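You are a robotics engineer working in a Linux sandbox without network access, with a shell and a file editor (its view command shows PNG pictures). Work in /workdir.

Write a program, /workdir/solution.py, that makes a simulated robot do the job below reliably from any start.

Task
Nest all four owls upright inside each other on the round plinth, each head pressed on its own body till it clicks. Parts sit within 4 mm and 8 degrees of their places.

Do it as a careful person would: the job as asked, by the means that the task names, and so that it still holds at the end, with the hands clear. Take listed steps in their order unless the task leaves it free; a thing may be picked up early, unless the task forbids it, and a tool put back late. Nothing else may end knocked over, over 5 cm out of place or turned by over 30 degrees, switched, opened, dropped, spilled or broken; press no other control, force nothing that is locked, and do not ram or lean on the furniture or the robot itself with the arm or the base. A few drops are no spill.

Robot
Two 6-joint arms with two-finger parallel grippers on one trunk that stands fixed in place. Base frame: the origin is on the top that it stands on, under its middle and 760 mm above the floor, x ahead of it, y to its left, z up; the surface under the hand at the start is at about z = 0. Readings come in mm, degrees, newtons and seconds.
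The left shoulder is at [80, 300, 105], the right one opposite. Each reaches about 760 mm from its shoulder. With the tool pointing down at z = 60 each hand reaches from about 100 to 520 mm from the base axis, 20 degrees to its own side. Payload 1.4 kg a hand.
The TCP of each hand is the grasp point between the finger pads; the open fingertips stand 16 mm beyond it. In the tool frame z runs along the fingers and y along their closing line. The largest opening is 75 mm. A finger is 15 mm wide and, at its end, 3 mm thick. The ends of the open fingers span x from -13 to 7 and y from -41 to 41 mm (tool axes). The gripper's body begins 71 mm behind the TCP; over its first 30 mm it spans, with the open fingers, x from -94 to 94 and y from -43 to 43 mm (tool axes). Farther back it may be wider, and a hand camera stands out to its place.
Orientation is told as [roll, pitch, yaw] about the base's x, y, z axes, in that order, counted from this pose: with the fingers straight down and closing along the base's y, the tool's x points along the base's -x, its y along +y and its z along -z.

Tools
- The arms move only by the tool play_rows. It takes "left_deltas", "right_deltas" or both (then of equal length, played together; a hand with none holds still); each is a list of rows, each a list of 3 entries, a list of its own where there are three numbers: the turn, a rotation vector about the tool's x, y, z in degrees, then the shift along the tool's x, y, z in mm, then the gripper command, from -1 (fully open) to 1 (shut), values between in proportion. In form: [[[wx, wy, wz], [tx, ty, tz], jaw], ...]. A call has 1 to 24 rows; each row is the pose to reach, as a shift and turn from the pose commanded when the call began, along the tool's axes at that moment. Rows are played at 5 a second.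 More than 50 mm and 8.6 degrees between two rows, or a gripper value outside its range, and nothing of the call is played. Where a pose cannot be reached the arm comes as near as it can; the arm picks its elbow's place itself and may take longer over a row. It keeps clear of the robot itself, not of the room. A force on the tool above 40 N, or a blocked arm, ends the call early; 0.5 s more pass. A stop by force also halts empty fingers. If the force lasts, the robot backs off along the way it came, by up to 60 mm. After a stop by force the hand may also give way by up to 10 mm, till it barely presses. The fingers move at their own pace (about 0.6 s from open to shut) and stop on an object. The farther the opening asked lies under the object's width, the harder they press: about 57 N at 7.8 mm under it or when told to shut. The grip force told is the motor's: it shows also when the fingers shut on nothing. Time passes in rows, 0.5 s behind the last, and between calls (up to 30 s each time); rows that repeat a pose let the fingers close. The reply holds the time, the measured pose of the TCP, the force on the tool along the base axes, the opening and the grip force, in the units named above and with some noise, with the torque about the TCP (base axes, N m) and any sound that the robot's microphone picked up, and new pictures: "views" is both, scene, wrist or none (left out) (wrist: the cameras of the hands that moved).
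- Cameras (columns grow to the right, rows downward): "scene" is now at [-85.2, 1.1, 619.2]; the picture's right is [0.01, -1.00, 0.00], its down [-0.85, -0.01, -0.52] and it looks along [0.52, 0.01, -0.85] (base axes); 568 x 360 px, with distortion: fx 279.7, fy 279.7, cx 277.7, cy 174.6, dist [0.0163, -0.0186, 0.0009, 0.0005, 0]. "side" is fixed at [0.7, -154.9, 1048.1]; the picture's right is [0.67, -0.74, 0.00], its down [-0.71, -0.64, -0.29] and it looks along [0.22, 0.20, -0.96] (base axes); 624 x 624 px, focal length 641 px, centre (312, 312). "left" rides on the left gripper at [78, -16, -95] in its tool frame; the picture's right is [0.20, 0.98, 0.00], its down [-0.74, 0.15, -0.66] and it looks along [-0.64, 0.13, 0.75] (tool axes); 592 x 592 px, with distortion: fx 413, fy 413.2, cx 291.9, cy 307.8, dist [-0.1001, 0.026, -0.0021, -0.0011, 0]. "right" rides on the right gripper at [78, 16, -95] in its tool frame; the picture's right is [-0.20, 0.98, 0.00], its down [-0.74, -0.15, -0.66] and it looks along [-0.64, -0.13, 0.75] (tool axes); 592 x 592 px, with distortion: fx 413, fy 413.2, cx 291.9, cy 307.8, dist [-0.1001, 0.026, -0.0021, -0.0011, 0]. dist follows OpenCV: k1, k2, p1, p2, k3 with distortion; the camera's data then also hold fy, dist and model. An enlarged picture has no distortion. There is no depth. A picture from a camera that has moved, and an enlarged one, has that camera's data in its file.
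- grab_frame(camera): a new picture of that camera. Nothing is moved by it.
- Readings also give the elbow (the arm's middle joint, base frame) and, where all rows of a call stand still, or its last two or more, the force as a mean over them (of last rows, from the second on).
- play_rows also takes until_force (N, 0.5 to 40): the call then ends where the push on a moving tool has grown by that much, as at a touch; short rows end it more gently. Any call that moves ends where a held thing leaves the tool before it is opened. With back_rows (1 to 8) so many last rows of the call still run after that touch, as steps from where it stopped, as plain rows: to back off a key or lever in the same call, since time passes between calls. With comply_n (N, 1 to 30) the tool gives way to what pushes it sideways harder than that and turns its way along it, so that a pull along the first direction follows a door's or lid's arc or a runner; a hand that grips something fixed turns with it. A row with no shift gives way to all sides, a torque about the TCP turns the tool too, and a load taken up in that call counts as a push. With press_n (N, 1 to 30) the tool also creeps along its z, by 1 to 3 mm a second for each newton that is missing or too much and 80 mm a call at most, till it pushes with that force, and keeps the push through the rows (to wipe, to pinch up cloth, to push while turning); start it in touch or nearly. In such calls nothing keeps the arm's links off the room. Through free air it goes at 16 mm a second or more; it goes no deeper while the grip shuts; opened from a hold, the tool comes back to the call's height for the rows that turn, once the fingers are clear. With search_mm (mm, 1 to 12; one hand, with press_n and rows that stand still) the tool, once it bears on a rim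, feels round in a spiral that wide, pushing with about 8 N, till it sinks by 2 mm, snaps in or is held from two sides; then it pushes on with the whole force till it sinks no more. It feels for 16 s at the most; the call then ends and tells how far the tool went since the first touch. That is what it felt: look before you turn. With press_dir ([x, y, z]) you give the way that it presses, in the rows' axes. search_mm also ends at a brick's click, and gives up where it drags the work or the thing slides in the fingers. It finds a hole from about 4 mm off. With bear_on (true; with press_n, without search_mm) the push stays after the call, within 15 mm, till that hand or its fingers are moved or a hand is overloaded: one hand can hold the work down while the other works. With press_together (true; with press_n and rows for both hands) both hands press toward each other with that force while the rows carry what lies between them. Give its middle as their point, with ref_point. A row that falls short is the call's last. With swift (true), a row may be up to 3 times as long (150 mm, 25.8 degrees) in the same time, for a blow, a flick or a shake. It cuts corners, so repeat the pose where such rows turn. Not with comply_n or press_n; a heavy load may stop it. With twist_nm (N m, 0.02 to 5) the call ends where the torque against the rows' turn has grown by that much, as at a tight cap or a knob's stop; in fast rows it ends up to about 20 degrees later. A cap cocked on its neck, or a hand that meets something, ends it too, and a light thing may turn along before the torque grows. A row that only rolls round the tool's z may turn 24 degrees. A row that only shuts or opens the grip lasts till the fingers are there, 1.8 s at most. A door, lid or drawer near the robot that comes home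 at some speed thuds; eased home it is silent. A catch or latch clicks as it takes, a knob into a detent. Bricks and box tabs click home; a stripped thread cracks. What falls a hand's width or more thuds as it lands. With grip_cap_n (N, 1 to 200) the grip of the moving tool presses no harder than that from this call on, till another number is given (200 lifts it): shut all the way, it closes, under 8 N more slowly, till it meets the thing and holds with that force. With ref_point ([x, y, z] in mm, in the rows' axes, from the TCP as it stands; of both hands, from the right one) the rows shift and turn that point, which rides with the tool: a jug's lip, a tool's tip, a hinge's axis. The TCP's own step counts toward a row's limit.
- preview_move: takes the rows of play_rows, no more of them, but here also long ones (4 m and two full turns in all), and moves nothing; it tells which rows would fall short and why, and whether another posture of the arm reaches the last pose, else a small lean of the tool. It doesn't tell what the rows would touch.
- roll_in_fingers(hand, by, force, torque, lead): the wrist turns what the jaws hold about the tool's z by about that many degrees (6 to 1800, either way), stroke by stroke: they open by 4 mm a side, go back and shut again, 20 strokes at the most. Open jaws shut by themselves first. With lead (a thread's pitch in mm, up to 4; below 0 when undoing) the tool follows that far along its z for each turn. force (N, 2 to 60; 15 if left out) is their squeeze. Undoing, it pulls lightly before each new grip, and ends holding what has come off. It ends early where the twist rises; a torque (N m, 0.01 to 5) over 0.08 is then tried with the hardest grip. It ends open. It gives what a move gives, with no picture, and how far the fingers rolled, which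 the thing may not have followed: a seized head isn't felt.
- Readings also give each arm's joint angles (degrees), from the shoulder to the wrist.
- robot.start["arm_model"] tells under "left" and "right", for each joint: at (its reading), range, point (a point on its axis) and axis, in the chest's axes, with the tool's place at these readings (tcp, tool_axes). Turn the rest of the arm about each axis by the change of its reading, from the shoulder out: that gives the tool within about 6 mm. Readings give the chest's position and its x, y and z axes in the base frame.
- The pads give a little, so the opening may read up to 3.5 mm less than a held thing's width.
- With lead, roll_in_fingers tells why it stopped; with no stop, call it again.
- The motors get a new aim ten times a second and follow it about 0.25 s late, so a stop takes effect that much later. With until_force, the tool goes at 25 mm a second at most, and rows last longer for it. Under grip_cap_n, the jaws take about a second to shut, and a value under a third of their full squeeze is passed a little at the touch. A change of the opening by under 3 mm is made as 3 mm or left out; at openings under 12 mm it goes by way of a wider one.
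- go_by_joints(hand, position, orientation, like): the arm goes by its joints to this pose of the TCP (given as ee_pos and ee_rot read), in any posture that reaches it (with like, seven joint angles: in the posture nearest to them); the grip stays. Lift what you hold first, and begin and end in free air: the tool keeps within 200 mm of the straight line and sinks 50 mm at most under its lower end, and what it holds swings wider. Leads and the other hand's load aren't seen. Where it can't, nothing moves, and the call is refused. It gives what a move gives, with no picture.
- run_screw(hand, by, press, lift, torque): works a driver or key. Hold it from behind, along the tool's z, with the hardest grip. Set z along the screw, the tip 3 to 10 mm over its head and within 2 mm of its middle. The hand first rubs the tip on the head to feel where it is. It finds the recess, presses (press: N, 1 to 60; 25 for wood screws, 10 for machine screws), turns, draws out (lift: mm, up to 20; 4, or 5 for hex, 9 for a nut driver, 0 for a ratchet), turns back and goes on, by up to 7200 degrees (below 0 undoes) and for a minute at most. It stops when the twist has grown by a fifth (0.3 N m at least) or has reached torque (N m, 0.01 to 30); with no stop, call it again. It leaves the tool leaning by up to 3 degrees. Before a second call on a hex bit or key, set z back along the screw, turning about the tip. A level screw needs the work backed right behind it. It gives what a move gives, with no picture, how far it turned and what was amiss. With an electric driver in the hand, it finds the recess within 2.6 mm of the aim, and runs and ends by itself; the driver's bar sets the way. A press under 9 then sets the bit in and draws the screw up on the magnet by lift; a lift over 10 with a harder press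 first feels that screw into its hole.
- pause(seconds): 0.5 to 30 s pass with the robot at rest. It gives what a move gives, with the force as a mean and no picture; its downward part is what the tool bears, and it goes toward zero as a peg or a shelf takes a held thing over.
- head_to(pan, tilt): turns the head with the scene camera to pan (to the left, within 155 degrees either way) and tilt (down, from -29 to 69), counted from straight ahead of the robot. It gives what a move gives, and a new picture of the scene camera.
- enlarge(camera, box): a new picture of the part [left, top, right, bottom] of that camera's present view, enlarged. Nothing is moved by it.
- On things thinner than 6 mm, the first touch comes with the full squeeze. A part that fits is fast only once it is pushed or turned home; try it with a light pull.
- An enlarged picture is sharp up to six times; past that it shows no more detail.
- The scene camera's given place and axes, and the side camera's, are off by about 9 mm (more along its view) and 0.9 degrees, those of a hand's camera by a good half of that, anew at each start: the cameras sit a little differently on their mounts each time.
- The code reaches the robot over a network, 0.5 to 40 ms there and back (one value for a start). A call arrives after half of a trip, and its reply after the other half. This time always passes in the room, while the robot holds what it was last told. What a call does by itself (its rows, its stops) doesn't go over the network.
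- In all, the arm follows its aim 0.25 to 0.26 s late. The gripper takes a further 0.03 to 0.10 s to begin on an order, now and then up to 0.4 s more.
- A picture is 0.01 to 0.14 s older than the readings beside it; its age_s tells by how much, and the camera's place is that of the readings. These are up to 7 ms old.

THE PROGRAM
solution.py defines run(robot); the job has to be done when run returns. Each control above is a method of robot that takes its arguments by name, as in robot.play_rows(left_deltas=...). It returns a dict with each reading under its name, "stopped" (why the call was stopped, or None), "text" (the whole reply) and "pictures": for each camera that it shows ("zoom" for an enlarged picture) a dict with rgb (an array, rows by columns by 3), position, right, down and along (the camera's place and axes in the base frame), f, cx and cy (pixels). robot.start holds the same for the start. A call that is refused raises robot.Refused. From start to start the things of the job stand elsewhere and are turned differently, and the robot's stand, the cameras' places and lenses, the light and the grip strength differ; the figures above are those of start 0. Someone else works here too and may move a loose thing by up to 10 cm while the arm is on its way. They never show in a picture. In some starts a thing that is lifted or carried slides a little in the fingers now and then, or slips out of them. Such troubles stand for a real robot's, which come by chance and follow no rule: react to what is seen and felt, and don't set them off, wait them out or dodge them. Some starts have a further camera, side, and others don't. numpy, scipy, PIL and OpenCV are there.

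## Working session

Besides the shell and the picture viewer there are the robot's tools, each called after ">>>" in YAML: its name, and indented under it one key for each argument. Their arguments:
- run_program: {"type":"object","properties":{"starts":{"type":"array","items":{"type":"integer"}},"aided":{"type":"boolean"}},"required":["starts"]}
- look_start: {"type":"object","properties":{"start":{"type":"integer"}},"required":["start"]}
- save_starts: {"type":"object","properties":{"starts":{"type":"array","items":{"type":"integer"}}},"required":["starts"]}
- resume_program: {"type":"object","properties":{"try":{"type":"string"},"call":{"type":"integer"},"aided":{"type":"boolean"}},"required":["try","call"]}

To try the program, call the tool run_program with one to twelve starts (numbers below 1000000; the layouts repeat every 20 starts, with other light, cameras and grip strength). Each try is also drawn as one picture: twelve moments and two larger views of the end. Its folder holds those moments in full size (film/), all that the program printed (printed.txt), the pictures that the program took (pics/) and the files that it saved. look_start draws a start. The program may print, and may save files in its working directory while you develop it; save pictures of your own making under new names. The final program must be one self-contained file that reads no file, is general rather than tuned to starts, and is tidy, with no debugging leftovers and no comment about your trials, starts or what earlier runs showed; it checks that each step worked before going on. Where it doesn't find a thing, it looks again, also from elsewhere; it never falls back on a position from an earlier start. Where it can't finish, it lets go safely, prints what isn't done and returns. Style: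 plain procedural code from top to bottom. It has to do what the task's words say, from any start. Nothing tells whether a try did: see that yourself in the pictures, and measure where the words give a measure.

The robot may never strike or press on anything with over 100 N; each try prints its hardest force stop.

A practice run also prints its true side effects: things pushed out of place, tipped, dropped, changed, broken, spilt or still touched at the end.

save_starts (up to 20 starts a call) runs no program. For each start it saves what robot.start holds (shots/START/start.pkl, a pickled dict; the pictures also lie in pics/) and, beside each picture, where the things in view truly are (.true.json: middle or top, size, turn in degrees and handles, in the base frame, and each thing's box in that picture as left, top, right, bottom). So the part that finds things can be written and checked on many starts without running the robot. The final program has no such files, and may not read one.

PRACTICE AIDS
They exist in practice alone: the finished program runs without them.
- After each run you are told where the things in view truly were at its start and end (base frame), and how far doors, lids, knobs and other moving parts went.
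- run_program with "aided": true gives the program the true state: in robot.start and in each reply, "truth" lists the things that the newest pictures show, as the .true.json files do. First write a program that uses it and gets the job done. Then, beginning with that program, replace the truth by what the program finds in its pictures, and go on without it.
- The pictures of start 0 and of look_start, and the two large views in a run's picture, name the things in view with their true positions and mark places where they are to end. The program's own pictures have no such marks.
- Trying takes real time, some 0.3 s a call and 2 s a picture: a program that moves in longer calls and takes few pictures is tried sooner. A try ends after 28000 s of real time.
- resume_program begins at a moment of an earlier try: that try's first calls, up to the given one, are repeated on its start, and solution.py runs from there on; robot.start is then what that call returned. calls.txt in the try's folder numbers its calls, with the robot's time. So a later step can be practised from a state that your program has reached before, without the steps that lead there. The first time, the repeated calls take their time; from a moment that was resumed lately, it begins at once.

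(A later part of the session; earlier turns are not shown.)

```bash
cd /workdir/dev; cat e5.py; echo ------------; cat e6.py; echo -----; cat data.py b3.py dry.py j1.py ld.py; ls ../runs/010_start0 ../runs/007_start0; cat ../runs/007_start0/printed.txt | head -120
```

```text
GRIP = {'large owl body': 30, 'medium owl body': 28, 'small owl body': 22, 'baby owl': 29, 'small owl head': 17, 'medium owl head': 20, 'large owl head': 22}
FOOT = {'large owl body': 14, 'medium owl body': 42, 'small owl body': 47, 'baby owl': 40, 'small owl head': 52, 'medium owl head': 55, 'large owl head': 58}
N = [0]
def keep(view, *seen):
    img = None
    for name, s in seen:
        img = draw(view, PARTS[name], s['centre'], s['axis'], img); print('   ', name, s['centre'].round(1), s['axis'].round(3), round(s['match'], 2))
    N[0] += 1; cv2.imwrite('v%03d.png' % N[0], img[..., ::-1])
def truth(tag):
    r = note(S['robot'].grab_frame(camera='scene'), 'truth')
    print('TRUTH', tag, [(t['name'].replace('owl ', ''), t['centre'], t['tilt']) for t in r.get('truth', []) if 'owl' in t['name'] and 'board' not in t['name']])
def azimuth(hand, p): return np.degrees(np.arctan2(p[1] - 300 * SIDE[hand], p[0] - 60))
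def park(hand): travel(hand, [250, 300 * SIDE[hand], 260], grip_axes(UP, 0, 45))
def run(robot):
    try: job(robot)
    finally: dump()
def job(robot):
    begin(robot)
    T = {t['name']: np.array(t['centre']) for t in robot.start['truth']}
    plinth = np.array([300, 10, 9.]); lean = 18
    nest = {}
    for hand in SIDE: park(hand)
    for name in GRIP:
        part = PARTS[name]; hand = 'left' if 'head' in name else 'right'; R = part['profile'][:, 0].max(); H = part['height']
        print('=====', name)
        seen = dict(centre=T[name], axis=UP); yaw = azimuth(hand, T[name])
        S['jaw'][hand] = float(np.clip(1 - (2 * R + 20) / 37.5, -1, 1))
        for stage, back in enumerate((75, 35, 0)):
            axes = grip_axes(seen['axis'], yaw, lean)
            target = seen['centre'] + seen['axis'] * (GRIP[name] - H / 2 + back) - axes @ PINCH
            if stage == 0: travel(hand, target + UP * 40, axes); move(hand, target, axes)
            else: settle(hand, target, axes, 1.0 if stage == 2 else 3)
            show(hand, 'approach')
            view = look(hand, [seen['centre']], H * 0.75 + (25, 10, 8)[stage], name)
            seen = locate(view, part, seen['centre'], seen['axis'], (30, 10, 5)[stage], (30, 0, 0)[stage]); keep(view, (name, seen))
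        S['jaw'][hand] = 1; play(hand, [S['aim'][hand]], grip_cap_n=30); show(hand, 'grip')
        move(hand, S['aim'][hand][0] + UP * 70, S['aim'][hand][1]); show(hand, 'lift')
        p, axes = pose(hand); centre = p + axes @ PINCH - seen['axis'] * (GRIP[name] - H / 2)
        view = look(hand, [centre], H * 0.75 + 8, name + ' held')
        held = locate(view, part, centre, seen['axis'], 8, 0); keep(view, (name, held))
        inhand = axes.T @ (held['centre'] - p), axes.T @ held['axis']; print('in hand', inhand[0].round(1), inhand[1].round(3))
        base = 'owl plinth' if name == 'large owl body' else 'large owl body'
        level = 9 if base == 'owl plinth' else 36
        mark = nest.get(hand, dict(centre=plinth, axis=UP, level=9)); mark = dict(mark, centre=mark['centre'] + mark['axis'] * (level - mark['level']))
        yaw = azimuth(hand, plinth)
        clear = 18 if base == 'owl plinth' else 62 if 'head' not in name else {'small owl head': 72, 'medium owl head': 86, 'large owl head': 100}[name]
        for stage, foot in enumerate((clear + 35, clear + 10, clear + 3, FOOT[name])):
            axes = grip_axes(mark['axis'], yaw, lean); axes = swing(axes @ inhand[1], mark['axis']) @ axes
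            target = mark['centre'] + mark['axis'] * (foot + H / 2 - level) - axes @ inhand[0]
            if stage == 0:
                move(hand, np.append(S['aim'][hand][0][:2], max(S['aim'][hand][0][2], min(target[2], 150))), S['aim'][hand][1]); travel(hand, target, axes)
            elif stage == 3: nudge(hand, target, axes, 8)
            else: settle(hand, target, axes, 0.7)
            show(hand, 'over %d' % foot)
            p, axes = pose(hand); centre = p + axes @ inhand[0]
            view = look(hand, [centre, mark['centre']], 60 if stage == 0 else 50, name + ' over')
            held = fit(view, part, centre, axes @ inhand[1])
            whole = dict(view, open=view['open'].copy())
            hide(view, cloud_of(part, held['centre'], held['axis']))
            new = locate(view, PARTS[base], mark['centre'], mark['axis'], 30 if stage == 0 else 8, 0); keep(whole, (name, held), (base, new))
            if stage < 3:
                mark = dict(new, level=level); inhand = axes.T @ (held['centre'] - p), axes.T @ held['axis']
            off = held['centre'] - held['axis'] * H / 2 - new['centre']
            print('   foot above table %.1f' % (off @ new['axis'] + level), 'off', (off - new['axis'] * (off @ new['axis'])).round(1), 'angle %.1f' % angle(held['axis'], new['axis']), 'in hand', inhand[0].round(1))
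        nest[hand] = mark
        open_to(hand, 2 * R + 10); show(hand, 'open')
        move(hand, S['aim'][hand][0] + UP * 45, S['aim'][hand][1]); look(hand, [mark['centre'] + UP * 20], 60, name + ' placed')
        truth('placed')
        if 'head' in name:
            top = {'small owl head': 82, 'medium owl head': 96, 'large owl head': 110}[name]
            S['jaw'][hand] = 1; play(hand, [S['aim'][hand]])
            axes = grip_axes(mark['axis'], yaw, lean)
            view = look(hand, [mark['centre'] + UP * 30], 50, name + ' top')
            s = locate(view, part, mark['centre'] + mark['axis'] * (top - level - H / 2), mark['axis'], 8, 0); keep(view, (name, s))
            tip = np.array([3, 0, 16.])
            target = s['centre'] + s['axis'] * H / 2 - axes @ tip
            settle(hand, target + mark['axis'] * 6, axes); show(hand, 'above')
            look(hand, [target - UP * 20], 55, name + ' press')
            aim = S['aim'][hand][0]
            for depth in range(6, 40, 3):
                r = move(hand, aim - mark['axis'] * depth, S['aim'][hand][1]); show(hand, 'press %d' % depth)
                if 'click' in r['text'].lower() or r['stopped']: print(r['text'][:1500]); break
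            look(hand, [target - UP * 20], 55, name + ' pressed')
            move(hand, aim + UP * 30, S['aim'][hand][1]); truth('pressed')
        if name in ('baby owl', 'large owl head'): park(hand)
        else: move(hand, np.append(S['aim'][hand][0][:2], max(160, S['aim'][hand][0][2])), S['aim'][hand][1])
------------
GRIP = {'large owl body': 32, 'medium owl body': 28, 'small owl body': 22, 'baby owl': 29, 'small owl head': 17, 'medium owl head': 20, 'large owl head': 22}
def azimuth(hand, p): return np.degrees(np.arctan2(p[1] - 300 * SIDE[hand], p[0] - 60))
def park(hand): travel(hand, [250, 300 * SIDE[hand], 260], grip_axes(UP, 0, 45))
def run(robot):
    try: job(robot)
    finally: dump()
def job(robot):
    begin(robot)
    T = {t['name']: np.array(t['centre']) for t in robot.start['truth']}
    plinth = np.array([300, 10, 9.]); lean = 18
    for hand in SIDE: park(hand)
    hand = 'right'; yaw = azimuth(hand, plinth); seen = dict(centre=plinth, axis=UP)
    for lean_, d, z in ((-5, 60, 90), (10, 0, 70), (30, 20, 60), (45, 60, 65)):
        axes = grip_axes(UP, yaw, lean_); p = plinth + UP * z - d * np.array([np.cos(np.radians(yaw)), np.sin(np.radians(yaw)), 0])
        travel(hand, p, axes); view = look(hand, [seen['centre']], 75, 'plinth')
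        seen = locate(view, PARTS['owl plinth'], seen['centre'], UP, 30, 0); look(hand, [seen['centre']], 55, 'plinth')
    travel(hand, [250, -100, 160], grip_axes(UP, 45, 18))
    spot = np.array([215, 0, 0.]); axes = grip_axes(UP, azimuth(hand, spot), 18)
    S['jaw'][hand] = 1; travel(hand, spot + UP * 60, axes); move(hand, spot + UP * 10, axes, 5)
    q = joint_angles(hand, *pose(hand)); rng = np.random.default_rng(0)
    for k in range(12, 32):
        lag = np.array([0, 1, 0.8, 0.2, 0, 0]) * (1.5 + (k - 12) * 0.25) + rng.normal(0, 1, 6) * [0.3, 0.5, 0.4, 0.5, 1.0, 1.0] * (k > 11)
        play(hand, line(S['aim'][hand], tool_pose(hand, q + lag), 20) + [tool_pose(hand, q + lag)] * 3)
        LOG[-1][1]['cmd'] = q + lag; show(hand, 'press')
    move(hand, spot + UP * 10, axes); move(hand, spot + UP * 150, axes); park(hand)
    for name in GRIP:
        part = PARTS[name]; hand = 'left' if 'head' in name else 'right'; other = 'right' if hand == 'left' else 'left'; R = part['profile'][:, 0].max(); H = part['height']
        print('=====', name)
        seen = dict(centre=T[name], axis=UP); yaw = azimuth(hand, T[name])
        S['jaw'][hand] = float(np.clip(1 - (2 * R + 20) / 37.5, -1, 1))
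        for stage, back in enumerate((75, 35, 0)):
            axes = grip_axes(seen['axis'], yaw, lean)
            target = seen['centre'] + seen['axis'] * (GRIP[name] - H / 2 + back) - axes @ PINCH
            if stage == 0: travel(hand, target + UP * 40, axes); move(hand, target, axes)
            else: settle(hand, target, axes, 1.0 if stage == 2 else 3)
            if stage == 2: break
            view = look(hand, [seen['centre']], H * 0.75 + (25, 10, 8)[stage], name)
            seen = locate(view, part, seen['centre'], seen['axis'], (30, 10, 5)[stage], (30, 0, 0)[stage])
        S['jaw'][hand] = 1; play(hand, [S['aim'][hand]], grip_cap_n=30); show(hand, 'grip')
        home = S['aim'][hand]
        move(hand, home[0] + UP * 90, home[1])
        look(hand, [pose(hand)[0] + pose(hand)[1] @ PINCH - UP * (GRIP[name] - H / 2)], H * 0.75 + 8, name + ' held')
        place = np.array([290, -30 * SIDE[other], 150.]); axes = grip_axes(UP, azimuth(hand, place) + 20 * SIDE[hand], 18)
        travel(hand, place, axes)
        centre = pose(hand)[0] + axes @ PINCH - UP * (GRIP[name] - H / 2)
        for k, (pitch, lift) in enumerate(((50, 0), (62, -45)) if 'body' not in name else ((50, 0),)):
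            eye = grip_axes(UP, azimuth(other, centre), pitch); sight = np.array([np.cos(np.radians(azimuth(other, centre))), np.sin(np.radians(azimuth(other, centre))), 0])
            travel(other, centre - sight * 215 + UP * lift - eye @ [78, 0, -95], eye)
            if k == 1: travel(hand, place, grip_axes(UP, azimuth(hand, place) + 60 * SIDE[hand], 45)); centre = pose(hand)[0] + pose(hand)[1] @ PINCH - UP * (GRIP[name] - H / 2)
            view = look(other, [centre], 70, name + ' wide')
            s = locate(view, part, centre, UP, 35, 45)
            look(other, [s['centre']], H * 0.65 + 5, name + ' side')
        park(other)
        travel(hand, home[0] + UP * 90, home[1]); move(hand, *home); open_to(hand, 2 * R + 12); move(hand, home[0] + UP * 100, home[1])
        if name == 'baby owl': park(hand)
-----
import pickle,numpy as np
from kin import rpy
import v2 as V
def views(run):
    L=pickle.load(open(f'/workdir/runs/{run}/log.pkl','rb'));out=[]
    for t,r in L:
        if 'hand' in r:
            p=list(r['pictures'].values())[0];v=V.make_view(p,r['table']);h=r['hand'];R=rpy(r['state'][h+'_ee_rot'])
            v['position']=v['position']+R@r['shift'];v.update(tag=t,hand=h,tcp=np.array(r['state'][h+'_ee_pos']),R=R,opening=r['state'][h+'_opening'],truth={x['name']:x for x in r.get('truth',[])});out.append(v)
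    return out
from data import *; from v2 import *; from mont import mont
np.set_printoptions(suppress=True,precision=2,linewidth=200)
GRIP = {'large owl body': 30, 'medium owl body': 28, 'small owl body': 22, 'baby owl': 29, 'small owl head': 17, 'medium owl head': 20, 'large owl head': 22}
ims=[]
for v in views('007_start0'):
    t=v['tag']
    if not t.endswith(('held','over')): continue
    name=t[:-5];part=PARTS[name];R=v['R'];ax=R@np.array([-0.31,0,-0.95])
    f=fit(v,part,v['tcp']+R@[1,0,12]-ax*(GRIP[name]-part['height']/2),ax,(8,8,5,5,3,3,2,2,1.2,1.2,1,1))
    s='%-22s'%t+str(R.T@(f['centre']-v['tcp']))+str(np.degrees(R.T@f['axis'])[:2])+' %.2f'%f['match']
    img=draw(v,part,f['centre'],f['axis'])
    if t.endswith('over'):
        base='owl plinth' if name=='large owl body' else 'large owl body'
        cv2.fillConvexPoly(v['open'],np.round(polygon(v,cloud_of(part,f['centre'],f['axis']))).astype(np.int32),0)
        g=locate(v,PARTS[base],np.array([309,-4,4 if base=='owl plinth' else 34]) if v['hand']=='right' else np.array([302,0,41]),UP,12,0)
        s+=' nest '+str(g['centre'])+str(np.degrees(g['axis'])[:2])+' %.2f'%g['match']
        if name in v['truth'] and base in v['truth']: s+=' d %.1f true %.1f'%(np.linalg.norm(f['centre']-g['centre']),np.linalg.norm(np.subtract(v['truth'][name]['centre'],v['truth'][base]['centre'])))
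    print(s)
import sys,pickle,numpy as np,os
L=pickle.load(open('/workdir/runs/007_start0/log.pkl','rb'))
src=open('/workdir/solution.py').read()
os.chdir('/tmp/w')
G={};exec(src,G);G['dump']=lambda:None;G['keep']=lambda *a:None;G['look']=lambda *a,**k:None
G['locate']=lambda v,p,c,a,*r,**k:dict(centre=c,axis=a,match=1);G['show']=lambda *a:None
class Fake:
    start=L[0][1];r={k:v for k,v in start.items() if k!='pictures'}
    def play_rows(s,**k):
        h='left' if 'left_deltas' in k else 'right';rows=k[h+'_deltas'];p,R=G['pose'](h)
        for x in rows:
            a,b=p+R@np.array(x[1]),R@G['turn'](np.radians(x[0]));q=G['joint_angles'](h,a,b)
            if (q<G['LOW']).any() or (q>G['HIGH']).any() or np.linalg.norm(G['tool_pose'](h,q)[0]-a)>0.5: print('OUT',h,a.round(),q.round())
        s.r=dict(s.r);s.r[h+'_ee_pos']=a;s.r[h+'_ee_rot']=G['Rotation'].from_matrix(b@G['DOWN']).as_euler('xyz',degrees=True);return s.r
G['run'](Fake())
import sys,pickle,numpy as np,os,io,contextlib
L=pickle.load(open('../runs/007_start0/log.pkl','rb'))
src=open('../runs/007_start0/solution.py').read()
os.chdir('/tmp/w')
G={};exec(src,G);G['dump']=lambda:None;G['keep']=lambda *a:None
out=[]
class Fake:
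    start=L[0][1];i=0
    def __getattr__(s,n):
        def f(**k):
            s.i+=1;r=L[s.i][1]
            if n=='play_rows':
                h='left' if 'left_deltas' in k else 'right';rows=k[h+'_deltas'];p,R=G['S']['aim'][h]
                qs=[G['joint_angles'](h,p+R@np.array(x[1]),R@G['turn'](np.radians(x[0]))) for x in rows]
                q0=G['joint_angles'](h,*G['pose'](h));qc0=G['joint_angles'](h,p,R)
                q1=G['joint_angles'](h,np.array(r[h+'_ee_pos']),G['Rotation'].from_euler('xyz',r[h+'_ee_rot'],degrees=True).as_matrix()@G['DOWN'])
                out.append((h,qc0,q0,qs,q1,r[h+'_wrist_force']))
            return {a:b for a,b in r.items() if a!='state'}
        return f
with contextlib.redirect_stdout(io.StringIO()): G['run'](Fake())
pickle.dump(out,open('/tmp/w/j.pkl','wb'))
np.set_printoptions(precision=2,suppress=True,linewidth=200,formatter={'float':lambda x:'%6.2f'%x})
for h,qc0,q0,qs,q1,F in out[:75]:
    print(h[0],'dcmd',qs[-1]-qc0,'dq',q1-q0,'lag',qs[-1]-q1)
import pickle,numpy as np
def pics(run):
    L=pickle.load(open(f'/workdir/runs/{run}/log.pkl','rb'))
    out=[]
    for tag,r in L:
        for k,p in r.get('pictures',{}).items():
            out.append((tag,k,p,r.get('state',r)))
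    return out
../runs/007_start0:
calls.txt
film
film.png
log.pkl
pics
printed.txt
solution.py
v001.png
v002.png
v003.png
v004.png
v005.png
v006.png
v007.png
v008.png
v009.png
v010.png
v011.png
v012.png
v013.png
v014.png
v015.png
v016.png
v017.png
v018.png
v019.png
v020.png
v021.png
v022.png
v023.png
v024.png
v025.png
v026.png
v027.png
v028.png
v029.png
v030.png
v031.png
v032.png
v033.png
v034.png
v035.png
v036.png
v037.png
v038.png
v039.png
v040.png
v041.png
v042.png
v043.png
v044.png
v045.png
v046.png
v047.png
v048.png
v049.png
v050.png
v051.png
v052.png
v053.png
v054.png
v055.png
v056.png
v057.png
v058.png
v059.png

../runs/010_start0:
calls.txt
film
film.png
log.pkl
pics
printed.txt
solution.py
left [-11.41856979   0.86508121  15.47481219] 0.851063829787234
right [-3.82257378 -0.3037678  -2.00532635] 0.989247311827957
===== large owl body
approach r t 7.1 [ 345.6 -237.1  129.4] err [ 0.3 -1.5  4.7] [ 0.3 -0.1 -0. ] F [2.2, 0.4, 2.8] open 75.2 0.2  []
    large owl body [ 344.1 -247.    24.1] [0.066 0.085 0.994] 0.71
approach r t 8.4 [ 343.9 -242.4   75.5] err [-0.7 -0.8  3.4] [ 0.2 -0.4 -0. ] F [0.3, -0.1, 1.7] open 75.2 0.1  []
    large owl body [ 346.6 -243.2   26.7] [0.057 0.082 0.995] 0.75
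approach r t 11.6 [ 344.4 -242.2   44.4] err [-1.4  0.3 -4.2] [-0.3  0.5  0.1] F [0.7, 0.0, -1.0] open 75.2 0.1  []
    large owl body [ 348.  -240.6   27.6] [0.057 0.078 0.995] 0.52
grip r t 13.2 [ 344.3 -242.    44.5] err [-1.5  0.5 -4.1] [-0.1  0.7  0. ] F [0.1, -0.2, -0.6] open 57.2 27.0  []
lift r t 14.3 [ 343.  -242.3  113.5] err [-2.8  0.2 -5.1] [-0.3  1.2  0. ] F [-1.0, -0.1, -1.3] open 57.2 26.9  []
    large owl body [ 346.2 -242.    96.9] [0.082 0.077 0.994] 0.66
in hand [ 0.7  0.7 16.9] [-0.323 -0.01  -0.946]
over 53 r t 17.3 [294.5   3.1  94.1] err [-3.  -2.8  0.9] [-0.5  0.  -0. ] F [-1.6, -4.1, -1.9] open 57.2 27.0  []
    large owl body [297.1   6.7  77.8] [-0.     0.017  1.   ] 0.65
    owl plinth [310.5  -5.2   3.1] [-0.002  0.083  0.997] 0.86
   foot above table 60.6 off [-13.3   7.1  -0.6] angle 3.8 in hand [ 1.   0.4 16.8]
over 28 r t 20.6 [306.4  -5.1  59.6] err [-2.9  0.4 -1.1] [-0.   0.3  0.2] F [-1.2, -0.8, -1.6] open 57.2 27.0  []
    large owl body [308.6  -2.9  42.8] [0.004 0.087 0.996] 0.67
    owl plinth [309.9  -3.4   3.8] [0.001 0.088 0.996] 0.83
   foot above table 24.0 off [-1.4 -2.9  0.3] angle 0.1 in hand [ 1.4  0.5 17. ]
over 21 r t 23.5 [309.5  -0.4  56.2] err [-0.8 -1.4  0.9] [-0.1  0.  -0.1] F [0.8, 1.4, -0.4] open 57.2 26.7  []
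    large owl body [312.1   1.8  39.8] [-0.007  0.083  0.997] 0.7
    owl plinth [309.2  -2.8   4.3] [-0.     0.084  0.996] 0.8
   foot above table 20.8 off [ 3.1  1.6 -0.1] angle 0.4 in hand [ 1.2  0.3 16.7]
over 14 r t 24.3 [309.3  -0.9  55.6] err [1.9 0.2 6.9] [ 0.1 -0.5 -0.3] F [0.5, 0.6, 3.6] open 57.2 27.3  []
    large owl body [311.9   1.7  39. ] [-0.011  0.079  0.997] 0.7
    owl plinth [309.   -2.5   4.1] [0.    0.085 0.996] 0.8
   foot above table 20.2 off [ 3.1  1.4 -0.1] angle 0.7 in hand [ 1.2  0.3 16.7]
open r t 25.3 [308.5  -2.4  52.2] err [ 1.1 -1.3  3.5] [-0.2 -0.3 -0.3] F [0.1, -0.1, 0.8] open 68.4 0.1  []
TRUTH placed [('large body', [303.0, 11.0, 39.0], 7), ('medium body', [228.0, -101.0, 28.0], 0), ('small body', [326.0, -101.0, 24.0], 0), ('baby owl', [280.0, -195.0, 30.0], 0), ('large head', [257.0, 287.0, 34.0], 16), ('medium head', [282.0, 110.0, 26.0], 12), ('small head', [202.0, 154.0, 25.0], 0), ('plinth', [300.0, 10.0, 9.0], 0), ('sugar blid', [530.0, 80.0, 76.0], 0), ('sugar bowl', [530.0, 80.0, 33.0], 0)]
===== medium owl body
approach r t 29.6 [ 227.  -101.4  123.4] err [0.8 1.7 0.7] [-0.6 -0.1  0.2] F [0.6, 0.5, 1.1] open 68.4 0.0  []
    medium owl body [ 238.7 -121.1   24.9] [0.027 0.098 0.995] 0.71
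approach r t 31.5 [ 239.2 -118.    78.3] err [-1.4  0.3  5. ] [ 0.4  0.1 -0.2] F [0.6, -0.7, 0.9] open 68.4 0.0  []
    medium owl body [ 237.8 -117.5   24.2] [0.019 0.096 0.995] 0.67
approach r t 34.6 [ 235.  -118.5   42.9] err [ 0.3 -0.4 -1.8] [-0.4  0.4 -0.2] F [0.6, 0.4, -0.3] open 68.4 0.1  []
    medium owl body [ 236.9 -113.8   25. ] [0.002 0.106 0.994] 0.63
grip r t 36.4 [ 235.1 -117.7   45.2] err [0.4 0.4 0.5] [ 0.2  0.1 -0.1] F [1.2, 0.0, 0.5] open 46.0 27.5  []
lift r t 37.5 [ 233.1 -120.3  110.9] err [-1.6 -2.2 -3.8] [-0.4  0.5 -0.1] F [0.3, 0.5, -1.3] open 46.0 27.2  []
    medium owl body [ 234.7 -119.2   92.3] [0.034 0.104 0.994] 0.58
in hand [ 2.2  0.4 18.6] [-0.317 -0.007 -0.948]
over 97 r t 39.6 [304.6   1.  131.1] err [-2.5 -3.8  0.7] [ 0.1  0.3 -0.3] F [-2.0, -3.4, -1.8] open 46.0 27.6  []
    medium owl body [306.6   3.1 112.5] [0.004 0.087 0.996] 0.58
    large owl body [313.1  -6.8  36.6] [-0.103  0.054  0.993] 0.7
   foot above table 92.7 off [-0.7  5.2 -0.4] angle 6.4 in hand [ 1.9  0.8 18.7]
over 72 r t 42.6 [303.   -7.8 111.6] err [ 0.  -2.6 -0.3] [ 0.1 -0.  -0.2] F [-1.9, -1.5, -1.5] open 46.0 26.8  []
    medium owl body [307.1  -5.6  93.4] [-0.104  0.053  0.993] 0.59
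    large owl body [313.6  -5.7  34.8] [-0.097  0.058  0.994] 0.76
   foot above table 74.9 off [-0.6 -3.2  0.1] angle 0.5 in hand [ 2.2  0.3 18.6]
over 65 r t 45.6 [304.2  -5.  100.5] err [0.3 0.1 3. ] [-0.1 -0.2  0.3] F [0.3, -0.3, 0.2] open 46.0 27.4  []
    medium owl body [307.9  -2.9  82.1] [-0.094  0.062  0.994] 0.58
    large owl body [313.4  -4.4  34.8] [-0.091  0.058  0.994] 0.89
   foot above table 63.6 off [-1.1 -1.3 -0. ] angle 0.3 in hand [ 2.4  0.6 18.7]
over 42 r t 46.9 [310.7  -1.1  83.6] err [3.6 4.1 7.5] [ 1.  -1.1  0.2] F [0.9, 2.7, 2.2] open 46.0 27.5  []
    medium owl body [316.6   2.8  64.7] [-0.13   0.018  0.991] 0.55
    large owl body [317.5  -0.4  36.1] [0.016 0.155 0.988] 0.79
   foot above table 45.2 off [ 1.5  1.4 -0.2] angle 11.5 in hand [ 2.4  0.6 18.7]
open r t 47.9 [309.7  -2.8  80.2] err [2.6 2.4 4.1] [ 0.6 -1.   0.2] F [-0.5, 0.7, 1.1] open 57.2 0.2  []
TRUTH placed [('large body', [301.0, 10.0, 37.0], 0), ('medium body', [301.0, 9.0, 37.0], 0), ('small body', [326.0, -101.0, 24.0], 0), ('baby owl', [280.0, -195.0, 30.0], 0), ('large head', [257.0, 287.0, 34.0], 16), ('medium head', [282.0, 110.0, 26.0], 12), ('small head', [202.0, 154.0, 25.0], 0), ('plinth', [300.0, 10.0, 9.0], 0), ('sugar blid', [530.0, 80.0, 76.0], 0), ('sugar bowl', [530.0, 80.0, 33.0], 0)]
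===== small owl body
approach r t 51.9 [ 325.3 -101.5  115.8] err [ 1.5  1.2 -0.9] [-0.5  0.2 -0.1] F [2.2, 1.5, 1.4] open 57.2 0.1  []
    small owl body [ 328.4 -119.3   22.4] [0.078 0.101 0.992] 0.65
approach r t 54.4 [ 331.  -115.    74.7] err [-4.   0.6  0.5] [0.2 0.4 0. ] F [-2.6, -1.1, -1.1] open 57.2 0.1  []
    small owl body [ 328.  -116.1   22.6] [0.074 0.105 0.992] 0.65
approach r t 57.4 [ 326.  -115.7   38.2] err [-0.6  0.5  0.8] [ 0.2 -0.   0.1] F [-1.7, -0.2, 0.0] open 57.2 0.1  []
    small owl body [ 326.9 -113.1   23.7] [0.056 0.099 0.994] 0.56
grip r t 59.2 [ 326.2 -115.8   38.2] err [-0.4  0.4  0.8] [ 0.2 -0.  -0. ] F [0.1, -0.4, 0.3] open 34.8 27.0  []
lift r t 60.4 [ 326.1 -116.7  101.1] err [-0.5 -0.5 -6.3] [-0.2  0.5  0.1] F [-0.5, -0.1, -1.0] open 34.8 26.5  []
    small owl body [ 327.7 -115.2   86.5] [0.064 0.11  0.992] 0.63
in hand [ 0.4  0.8 14.8] [-0.288  0.011 -0.957]
over 97 r t 62.5 [300.4  -5.9 125. ] err [-3.  -3.1 -0.6] [0.2 0.4 0.2] F [-0.6, -1.5, -0.9] open 34.8 27.3  []
    small owl body [304.   -2.5 110.5] [-0.087  0.054  0.995] 0.63
    large owl body [311.   -8.7  33.9] [0.016 0.104 0.994] 0.68
   foot above table 96.8 off [-6.6 -1.   0.2] angle 6.5 in hand [-0.4  0.5 15.3]
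over 72 r t 65.6 [309.7  -7.2  96.8] err [-0.6 -0.4 -5.6] [-0.8  0.6 -0. ] F [-0.2, 0.3, -0.8] open 34.8 27.1  []
    small owl body [310.7  -5.3  82.2] [0.029 0.116 0.993] 0.62
    large owl body [310.1  -6.3  34.2] [0.025 0.103 0.994] 0.81
   foot above table 67.8 off [-0.7 -4.1  0.4] angle 0.8 in hand [ 0.7  0.9 14.7]
over 65 r t 68.5 [310.5  -3.6  94.7] err [1.2 0.8 2.8] [ 0.2 -0.5  0.3] F [-0.8, -0.1, 0.4] open 34.8 26.9  []
    small owl body [311.9  -1.2  80.3] [0.02  0.097 0.995] 0.59
    large owl body [310.3  -6.1  34.3] [0.023 0.104 0.994] 0.85
   foot above table 66.3 off [ 0.6  0.1 -0. ] angle 0.4 in hand [ 0.3  0.8 14.6]
over 47 r t 69.8 [311.8  -1.   79.4] err [3.5 5.3 6.6] [ 1.4 -1.3  0.3] F [2.2, 2.7, 1.6] open 34.8 26.9  []
    small owl body [319.2   5.9  61.1] [-0.139 -0.054  0.989] 0.39
    large owl body [311.8  -1.3  35.7] [0.151 0.214 0.965] 0.64
   foot above table 48.5 off [ 7.7  5.4 -2.4] angle 22.8 in hand [ 0.3  0.8 14.6]
open r t 70.7 [311.   -2.7  77.5] err [2.7 3.6 4.7] [ 1.  -0.9 -0. ] F [1.0, -0.1, 2.4] open 45.6 0.0  []
TRUTH placed [('large body', [301.0, 10.0, 37.0], 0), ('medium body', [301.0, 10.0, 37.0], 0), ('small body', [302.0, 9.0, 37.0], 0), ('baby owl', [280.0, -195.0, 30.0], 0), ('large head', [257.0, 287.0, 34.0], 16), ('medium head', [282.0, 110.0, 26.0], 12), ('small head', [202.0, 154.0, 25.0], 0), ('plinth', [300.0, 10.0, 9.0], 0), ('sugar blid', [530.0, 80.0, 76.0], 0), ('sugar bowl', [530.0, 80.0, 33.0], 0)]
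===== baby owl
approach r t 75.3 [ 279.6 -196.3  124.3] err [ 2.1 -0.1  0.6] [-0.4  0.  -0. ] F [2.2, 1.5, 1.6] open 45.6 0.0  []
    baby owl [ 281.9 -212.2   22.3] [0.102 0.096 0.99 ] 0.97
approach r t 76.6 [ 283.4 -207.    77.8] err [0.5 1.1 2.5] [ 0.4 -0.4  0. ] F [-0.7, 0.3, 1.0] open 45.6 0.0  []
    baby owl [ 282.1 -208.3   24.1] [0.11  0.102 0.989] 0.93
approach r t 78.3 [ 282.5 -207.9   43.3] err [1.4 0.5 3.8] [ 0.6 -0.3  0.1] F [0.3, -0.5, 0.9] open 45.6 0.1  []
    baby owl [ 283.1 -204.2   22.4] [0.035 0.076 0.996] 0.83
grip r t 80.3 [ 281.8 -208.    41.5] err [0.7 0.4 2. ] [ 0.1 -0.3  0.1] F [0.6, -0.4, 1.0] open 23.2 26.4  []
lift r t 81.4 [ 278.9 -209.5  104.7] err [-2.2 -1.1 -4.8] [-0.2  0.5  0.1] F [-0.1, -0.1, -2.0] open 23.2 27.0  []
    baby owl [ 282.3 -208.5   83.8] [-0.028  0.122  0.992] 0.65
in hand [-0.3  0.5 21.2] [-0.179  0.072 -0.981]
over 97 r t 84.1 [311.7  -4.3 141.4] err [-0.  -4.6  3.5] [ 0.  -0.4 -0.3] F [-2.0, -2.4, -1.2] open 23.2 27.2  []
    baby owl [314.6  -0.9 122. ] [0.217 0.223 0.95 ] 0.63
    large owl body [307.6 -10.   36.2] [0.024 0.1   0.995] 0.72
   foot above table 101.0 off [ 0.6 -2.3  0.2] angle 13.4 in hand [-2.7 -0.5 19.7]
over 72 r t 87.2 [302.2 -11.8 113.1] err [-0.6 -2.7 -0.8] [-0.3  0.1 -0. ] F [-2.0, -1.5, -1.2] open 23.2 27.2  []
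    baby owl [307.6  -6.2  94.2] [-0.112  0.045  0.993] 0.5
    large owl body [310.4  -8.3  32.3] [0.023 0.107 0.994] 0.75
   foot above table 75.9 off [-1.2 -3.2  0.4] angle 8.6 in hand [-1.5  0.2 20.4]
over 65 r t 90.3 [308.7  -7.  102.2] err [0.3 1.5 1.4] [-0.2 -0.7 -0.1] F [-0.1, -0.1, 0.3] open 23.2 27.4  []
    baby owl [314.7  -0.5  80.6] [0.251 0.249 0.935] 0.52
    large owl body [309.   -6.9  34.1] [0.023 0.099 0.995] 0.85
   foot above table 61.9 off [-0.5 -1.6  0.2] angle 16.0 in hand [-4.8 -0.9 22.9]
over 40 r t 91.8 [300.6 -14.8  83.4] err [1.8 0.9 6.4] [ 0.7 -0.3 -0.2] F [0.9, 1.3, 4.3] open 23.2 27.2  []
    baby owl [306.8  -7.9  64. ] [-0.246 -0.066  0.967] 0.37
    large owl body [310.1  -3.7  29.3] [0.007 0.102 0.995] 0.7
   foot above table 49.1 off [ 2.  -4.1  0.4] angle 17.5 in hand [-4.8 -0.9 22.9]
open r t 92.6 [299.2 -16.4  79.2] err [ 0.4 -0.7  2.2] [ 0.3 -0.1 -0.2] F [0.4, 0.1, 0.1] open 35.2 0.1  []
TRUTH placed [('large body', [301.0, 10.0, 37.0], 0), ('medium body', [301.0, 10.0, 37.0], 0), ('small body', [302.0, 11.0, 37.0], 0), ('baby owl', [304.0, 19.0, 64.0], 50), ('large head', [257.0, 287.0, 34.0], 16), ('medium head', [282.0, 110.0, 26.0], 12), ('small head', [202.0, 154.0, 25.0], 0), ('plinth', [300.0, 10.0, 9.0], 0), ('sugar blid', [530.0, 80.0, 76.0], 0), ('sugar bowl', [530.0, 80.0, 33.0], 0)]
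===== small owl head
approach l t 99.2 [200.8 155.6 113.8] err [ 0.7 -0.4  2.1] [-0.3  0.1  0.1] F [-0.2, -1.4, 1.4] open 56.0 0.1  []
```

View /workdir/start0/pics/000_scene.png

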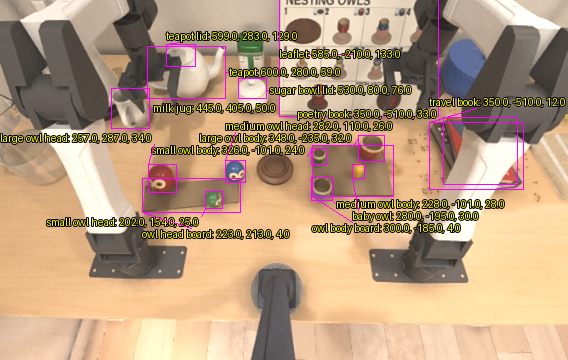

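```bash
cd /workdir; ls shots/0 shots/0/pics; cat shots/0/pics/000_scene.true.json | head -c 5000
```

```text
shots/0:
pics
start.pkl

shots/0/pics:
000_left.json
000_left.png
000_left.true.json
000_right.json
000_right.png
000_right.true.json
000_scene.json
000_scene.png
000_scene.true.json
000_side.json
000_side.png
000_side.true.json
{"time_s": 0.0, "things": [{"name": "large owl body", "centre": [348.0, -235.0, 32.0], "size": [58.0, 57.0, 48.0], "yaw": -105.0, "tilt": 0, "foot_top_z": [8.0, 56.0], "box": [358, 135, 384, 161]}, {"name": "medium owl body", "centre": [228.0, -101.0, 28.0], "size": [47.0, 46.0, 40.0], "yaw": 88.0, "tilt": 0, "foot_top_z": [8.0, 48.0], "box": [311, 177, 332, 200]}, {"name": "small owl body", "centre": [326.0, -101.0, 24.0], "size": [36.0, 35.0, 32.0], "yaw": 38.0, "tilt": 0, "foot_top_z": [8.0, 40.0], "box": [311, 148, 326, 164]}, {"name": "baby owl", "centre": [280.0, -195.0, 30.0], "size": [25.0, 25.0, 44.0], "yaw": 149.0, "tilt": 0, "foot_top_z": [8.0, 52.0], "box": [352, 164, 364, 178]}, {"name": "large owl head", "centre": [257.0, 287.0, 34.0], "size": [58.0, 57.0, 54.0], "yaw": -105.0, "tilt": 16, "foot_top_z": [-2.0, 70.0], "box": [148, 164, 176, 192]}, {"name": "medium owl head", "centre": [282.0, 110.0, 26.0], "size": [47.0, 46.0, 44.0], "yaw": -64.0, "tilt": 12, "foot_top_z": [-2.0, 55.0], "box": [225, 160, 245, 182]}, {"name": "small owl head", "centre": [202.0, 154.0, 25.0], "size": [36.0, 35.0, 34.0], "yaw": -10.0, "tilt": 0, "foot_top_z": [8.0, 42.0], "box": [205, 191, 222, 208]}, {"name": "milk jug", "centre": [445.0, 405.0, 50.0], "size": [115.0, 75.0, 100.0], "yaw": -170.0, "tilt": 0, "foot_top_z": [0.0, 100.0], "handles": [[392.0, 396.0, 64.0]], "box": [111, 88, 149, 128]}, {"name": "owl body board", "centre": [300.0, -185.0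, 4.0], "size": [190.0, 150.0, 8.0], "yaw": -90.0, "tilt": 0, "foot_top_z": [0.0, 8.0], "box": [312, 145, 393, 196]}, {"name": "teapot lid", "centre": [599.0, 283.0, 129.0], "size": [86.0, 86.0, 40.0], "yaw": 110.0, "tilt": 0, "foot_top_z": [109.0, 149.0], "handles": [[599.0, 283.0, 145.0]], "box": [166, 44, 195, 66]}, {"name": "leaflet", "centre": [585.0, -210.0, 133.0], "size": [420.0, 193.0, 265.0], "yaw": -90.0, "tilt": 0, "foot_top_z": [0.0, 265.0], "box": [279, -7, 438, 116]}, {"name": "teapot", "centre": [600.0, 280.0, 59.0], "size": [253.0, 140.0, 119.0], "yaw": 110.0, "tilt": 0, "foot_top_z": [0.0, 119.0], "handles": [[559.0, 394.0, 68.0]], "box": [147, 46, 225, 98]}, {"name": "owl head board", "centre": [223.0, 213.0, 4.0], "size": [230.0, 70.0, 8.0], "yaw": -83.0, "tilt": 0, "foot_top_z": [0.0, 8.0], "box": [142, 178, 240, 212]}, {"name": "poetry book", "centre": [350.0, -510.0, 33.0], "size": [125.0, 190.0, 18.0], "yaw": 85.0, "tilt": 0, "foot_top_z": [24.0, 42.0], "box": [443, 117, 517, 184]}, {"name": "travel book", "centre": [350.0, -510.0, 12.0], "size": [140.0, 210.0, 24.0], "yaw": 98.0, "tilt": 0, "foot_top_z": [0.0, 24.0], "box": [429, 122, 523, 189]}, {"name": "sugar bowl lid", "centre": [530.0, 80.0, 76.0], "size": [78.0, 78.0, 36.0], "yaw": 90.0, "tilt": 0, "foot_top_z": [58.0, 94.0], "handles": [[530.0, 80.0, 90.0]], "box": [238, 78, 266, 98]}]}
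```

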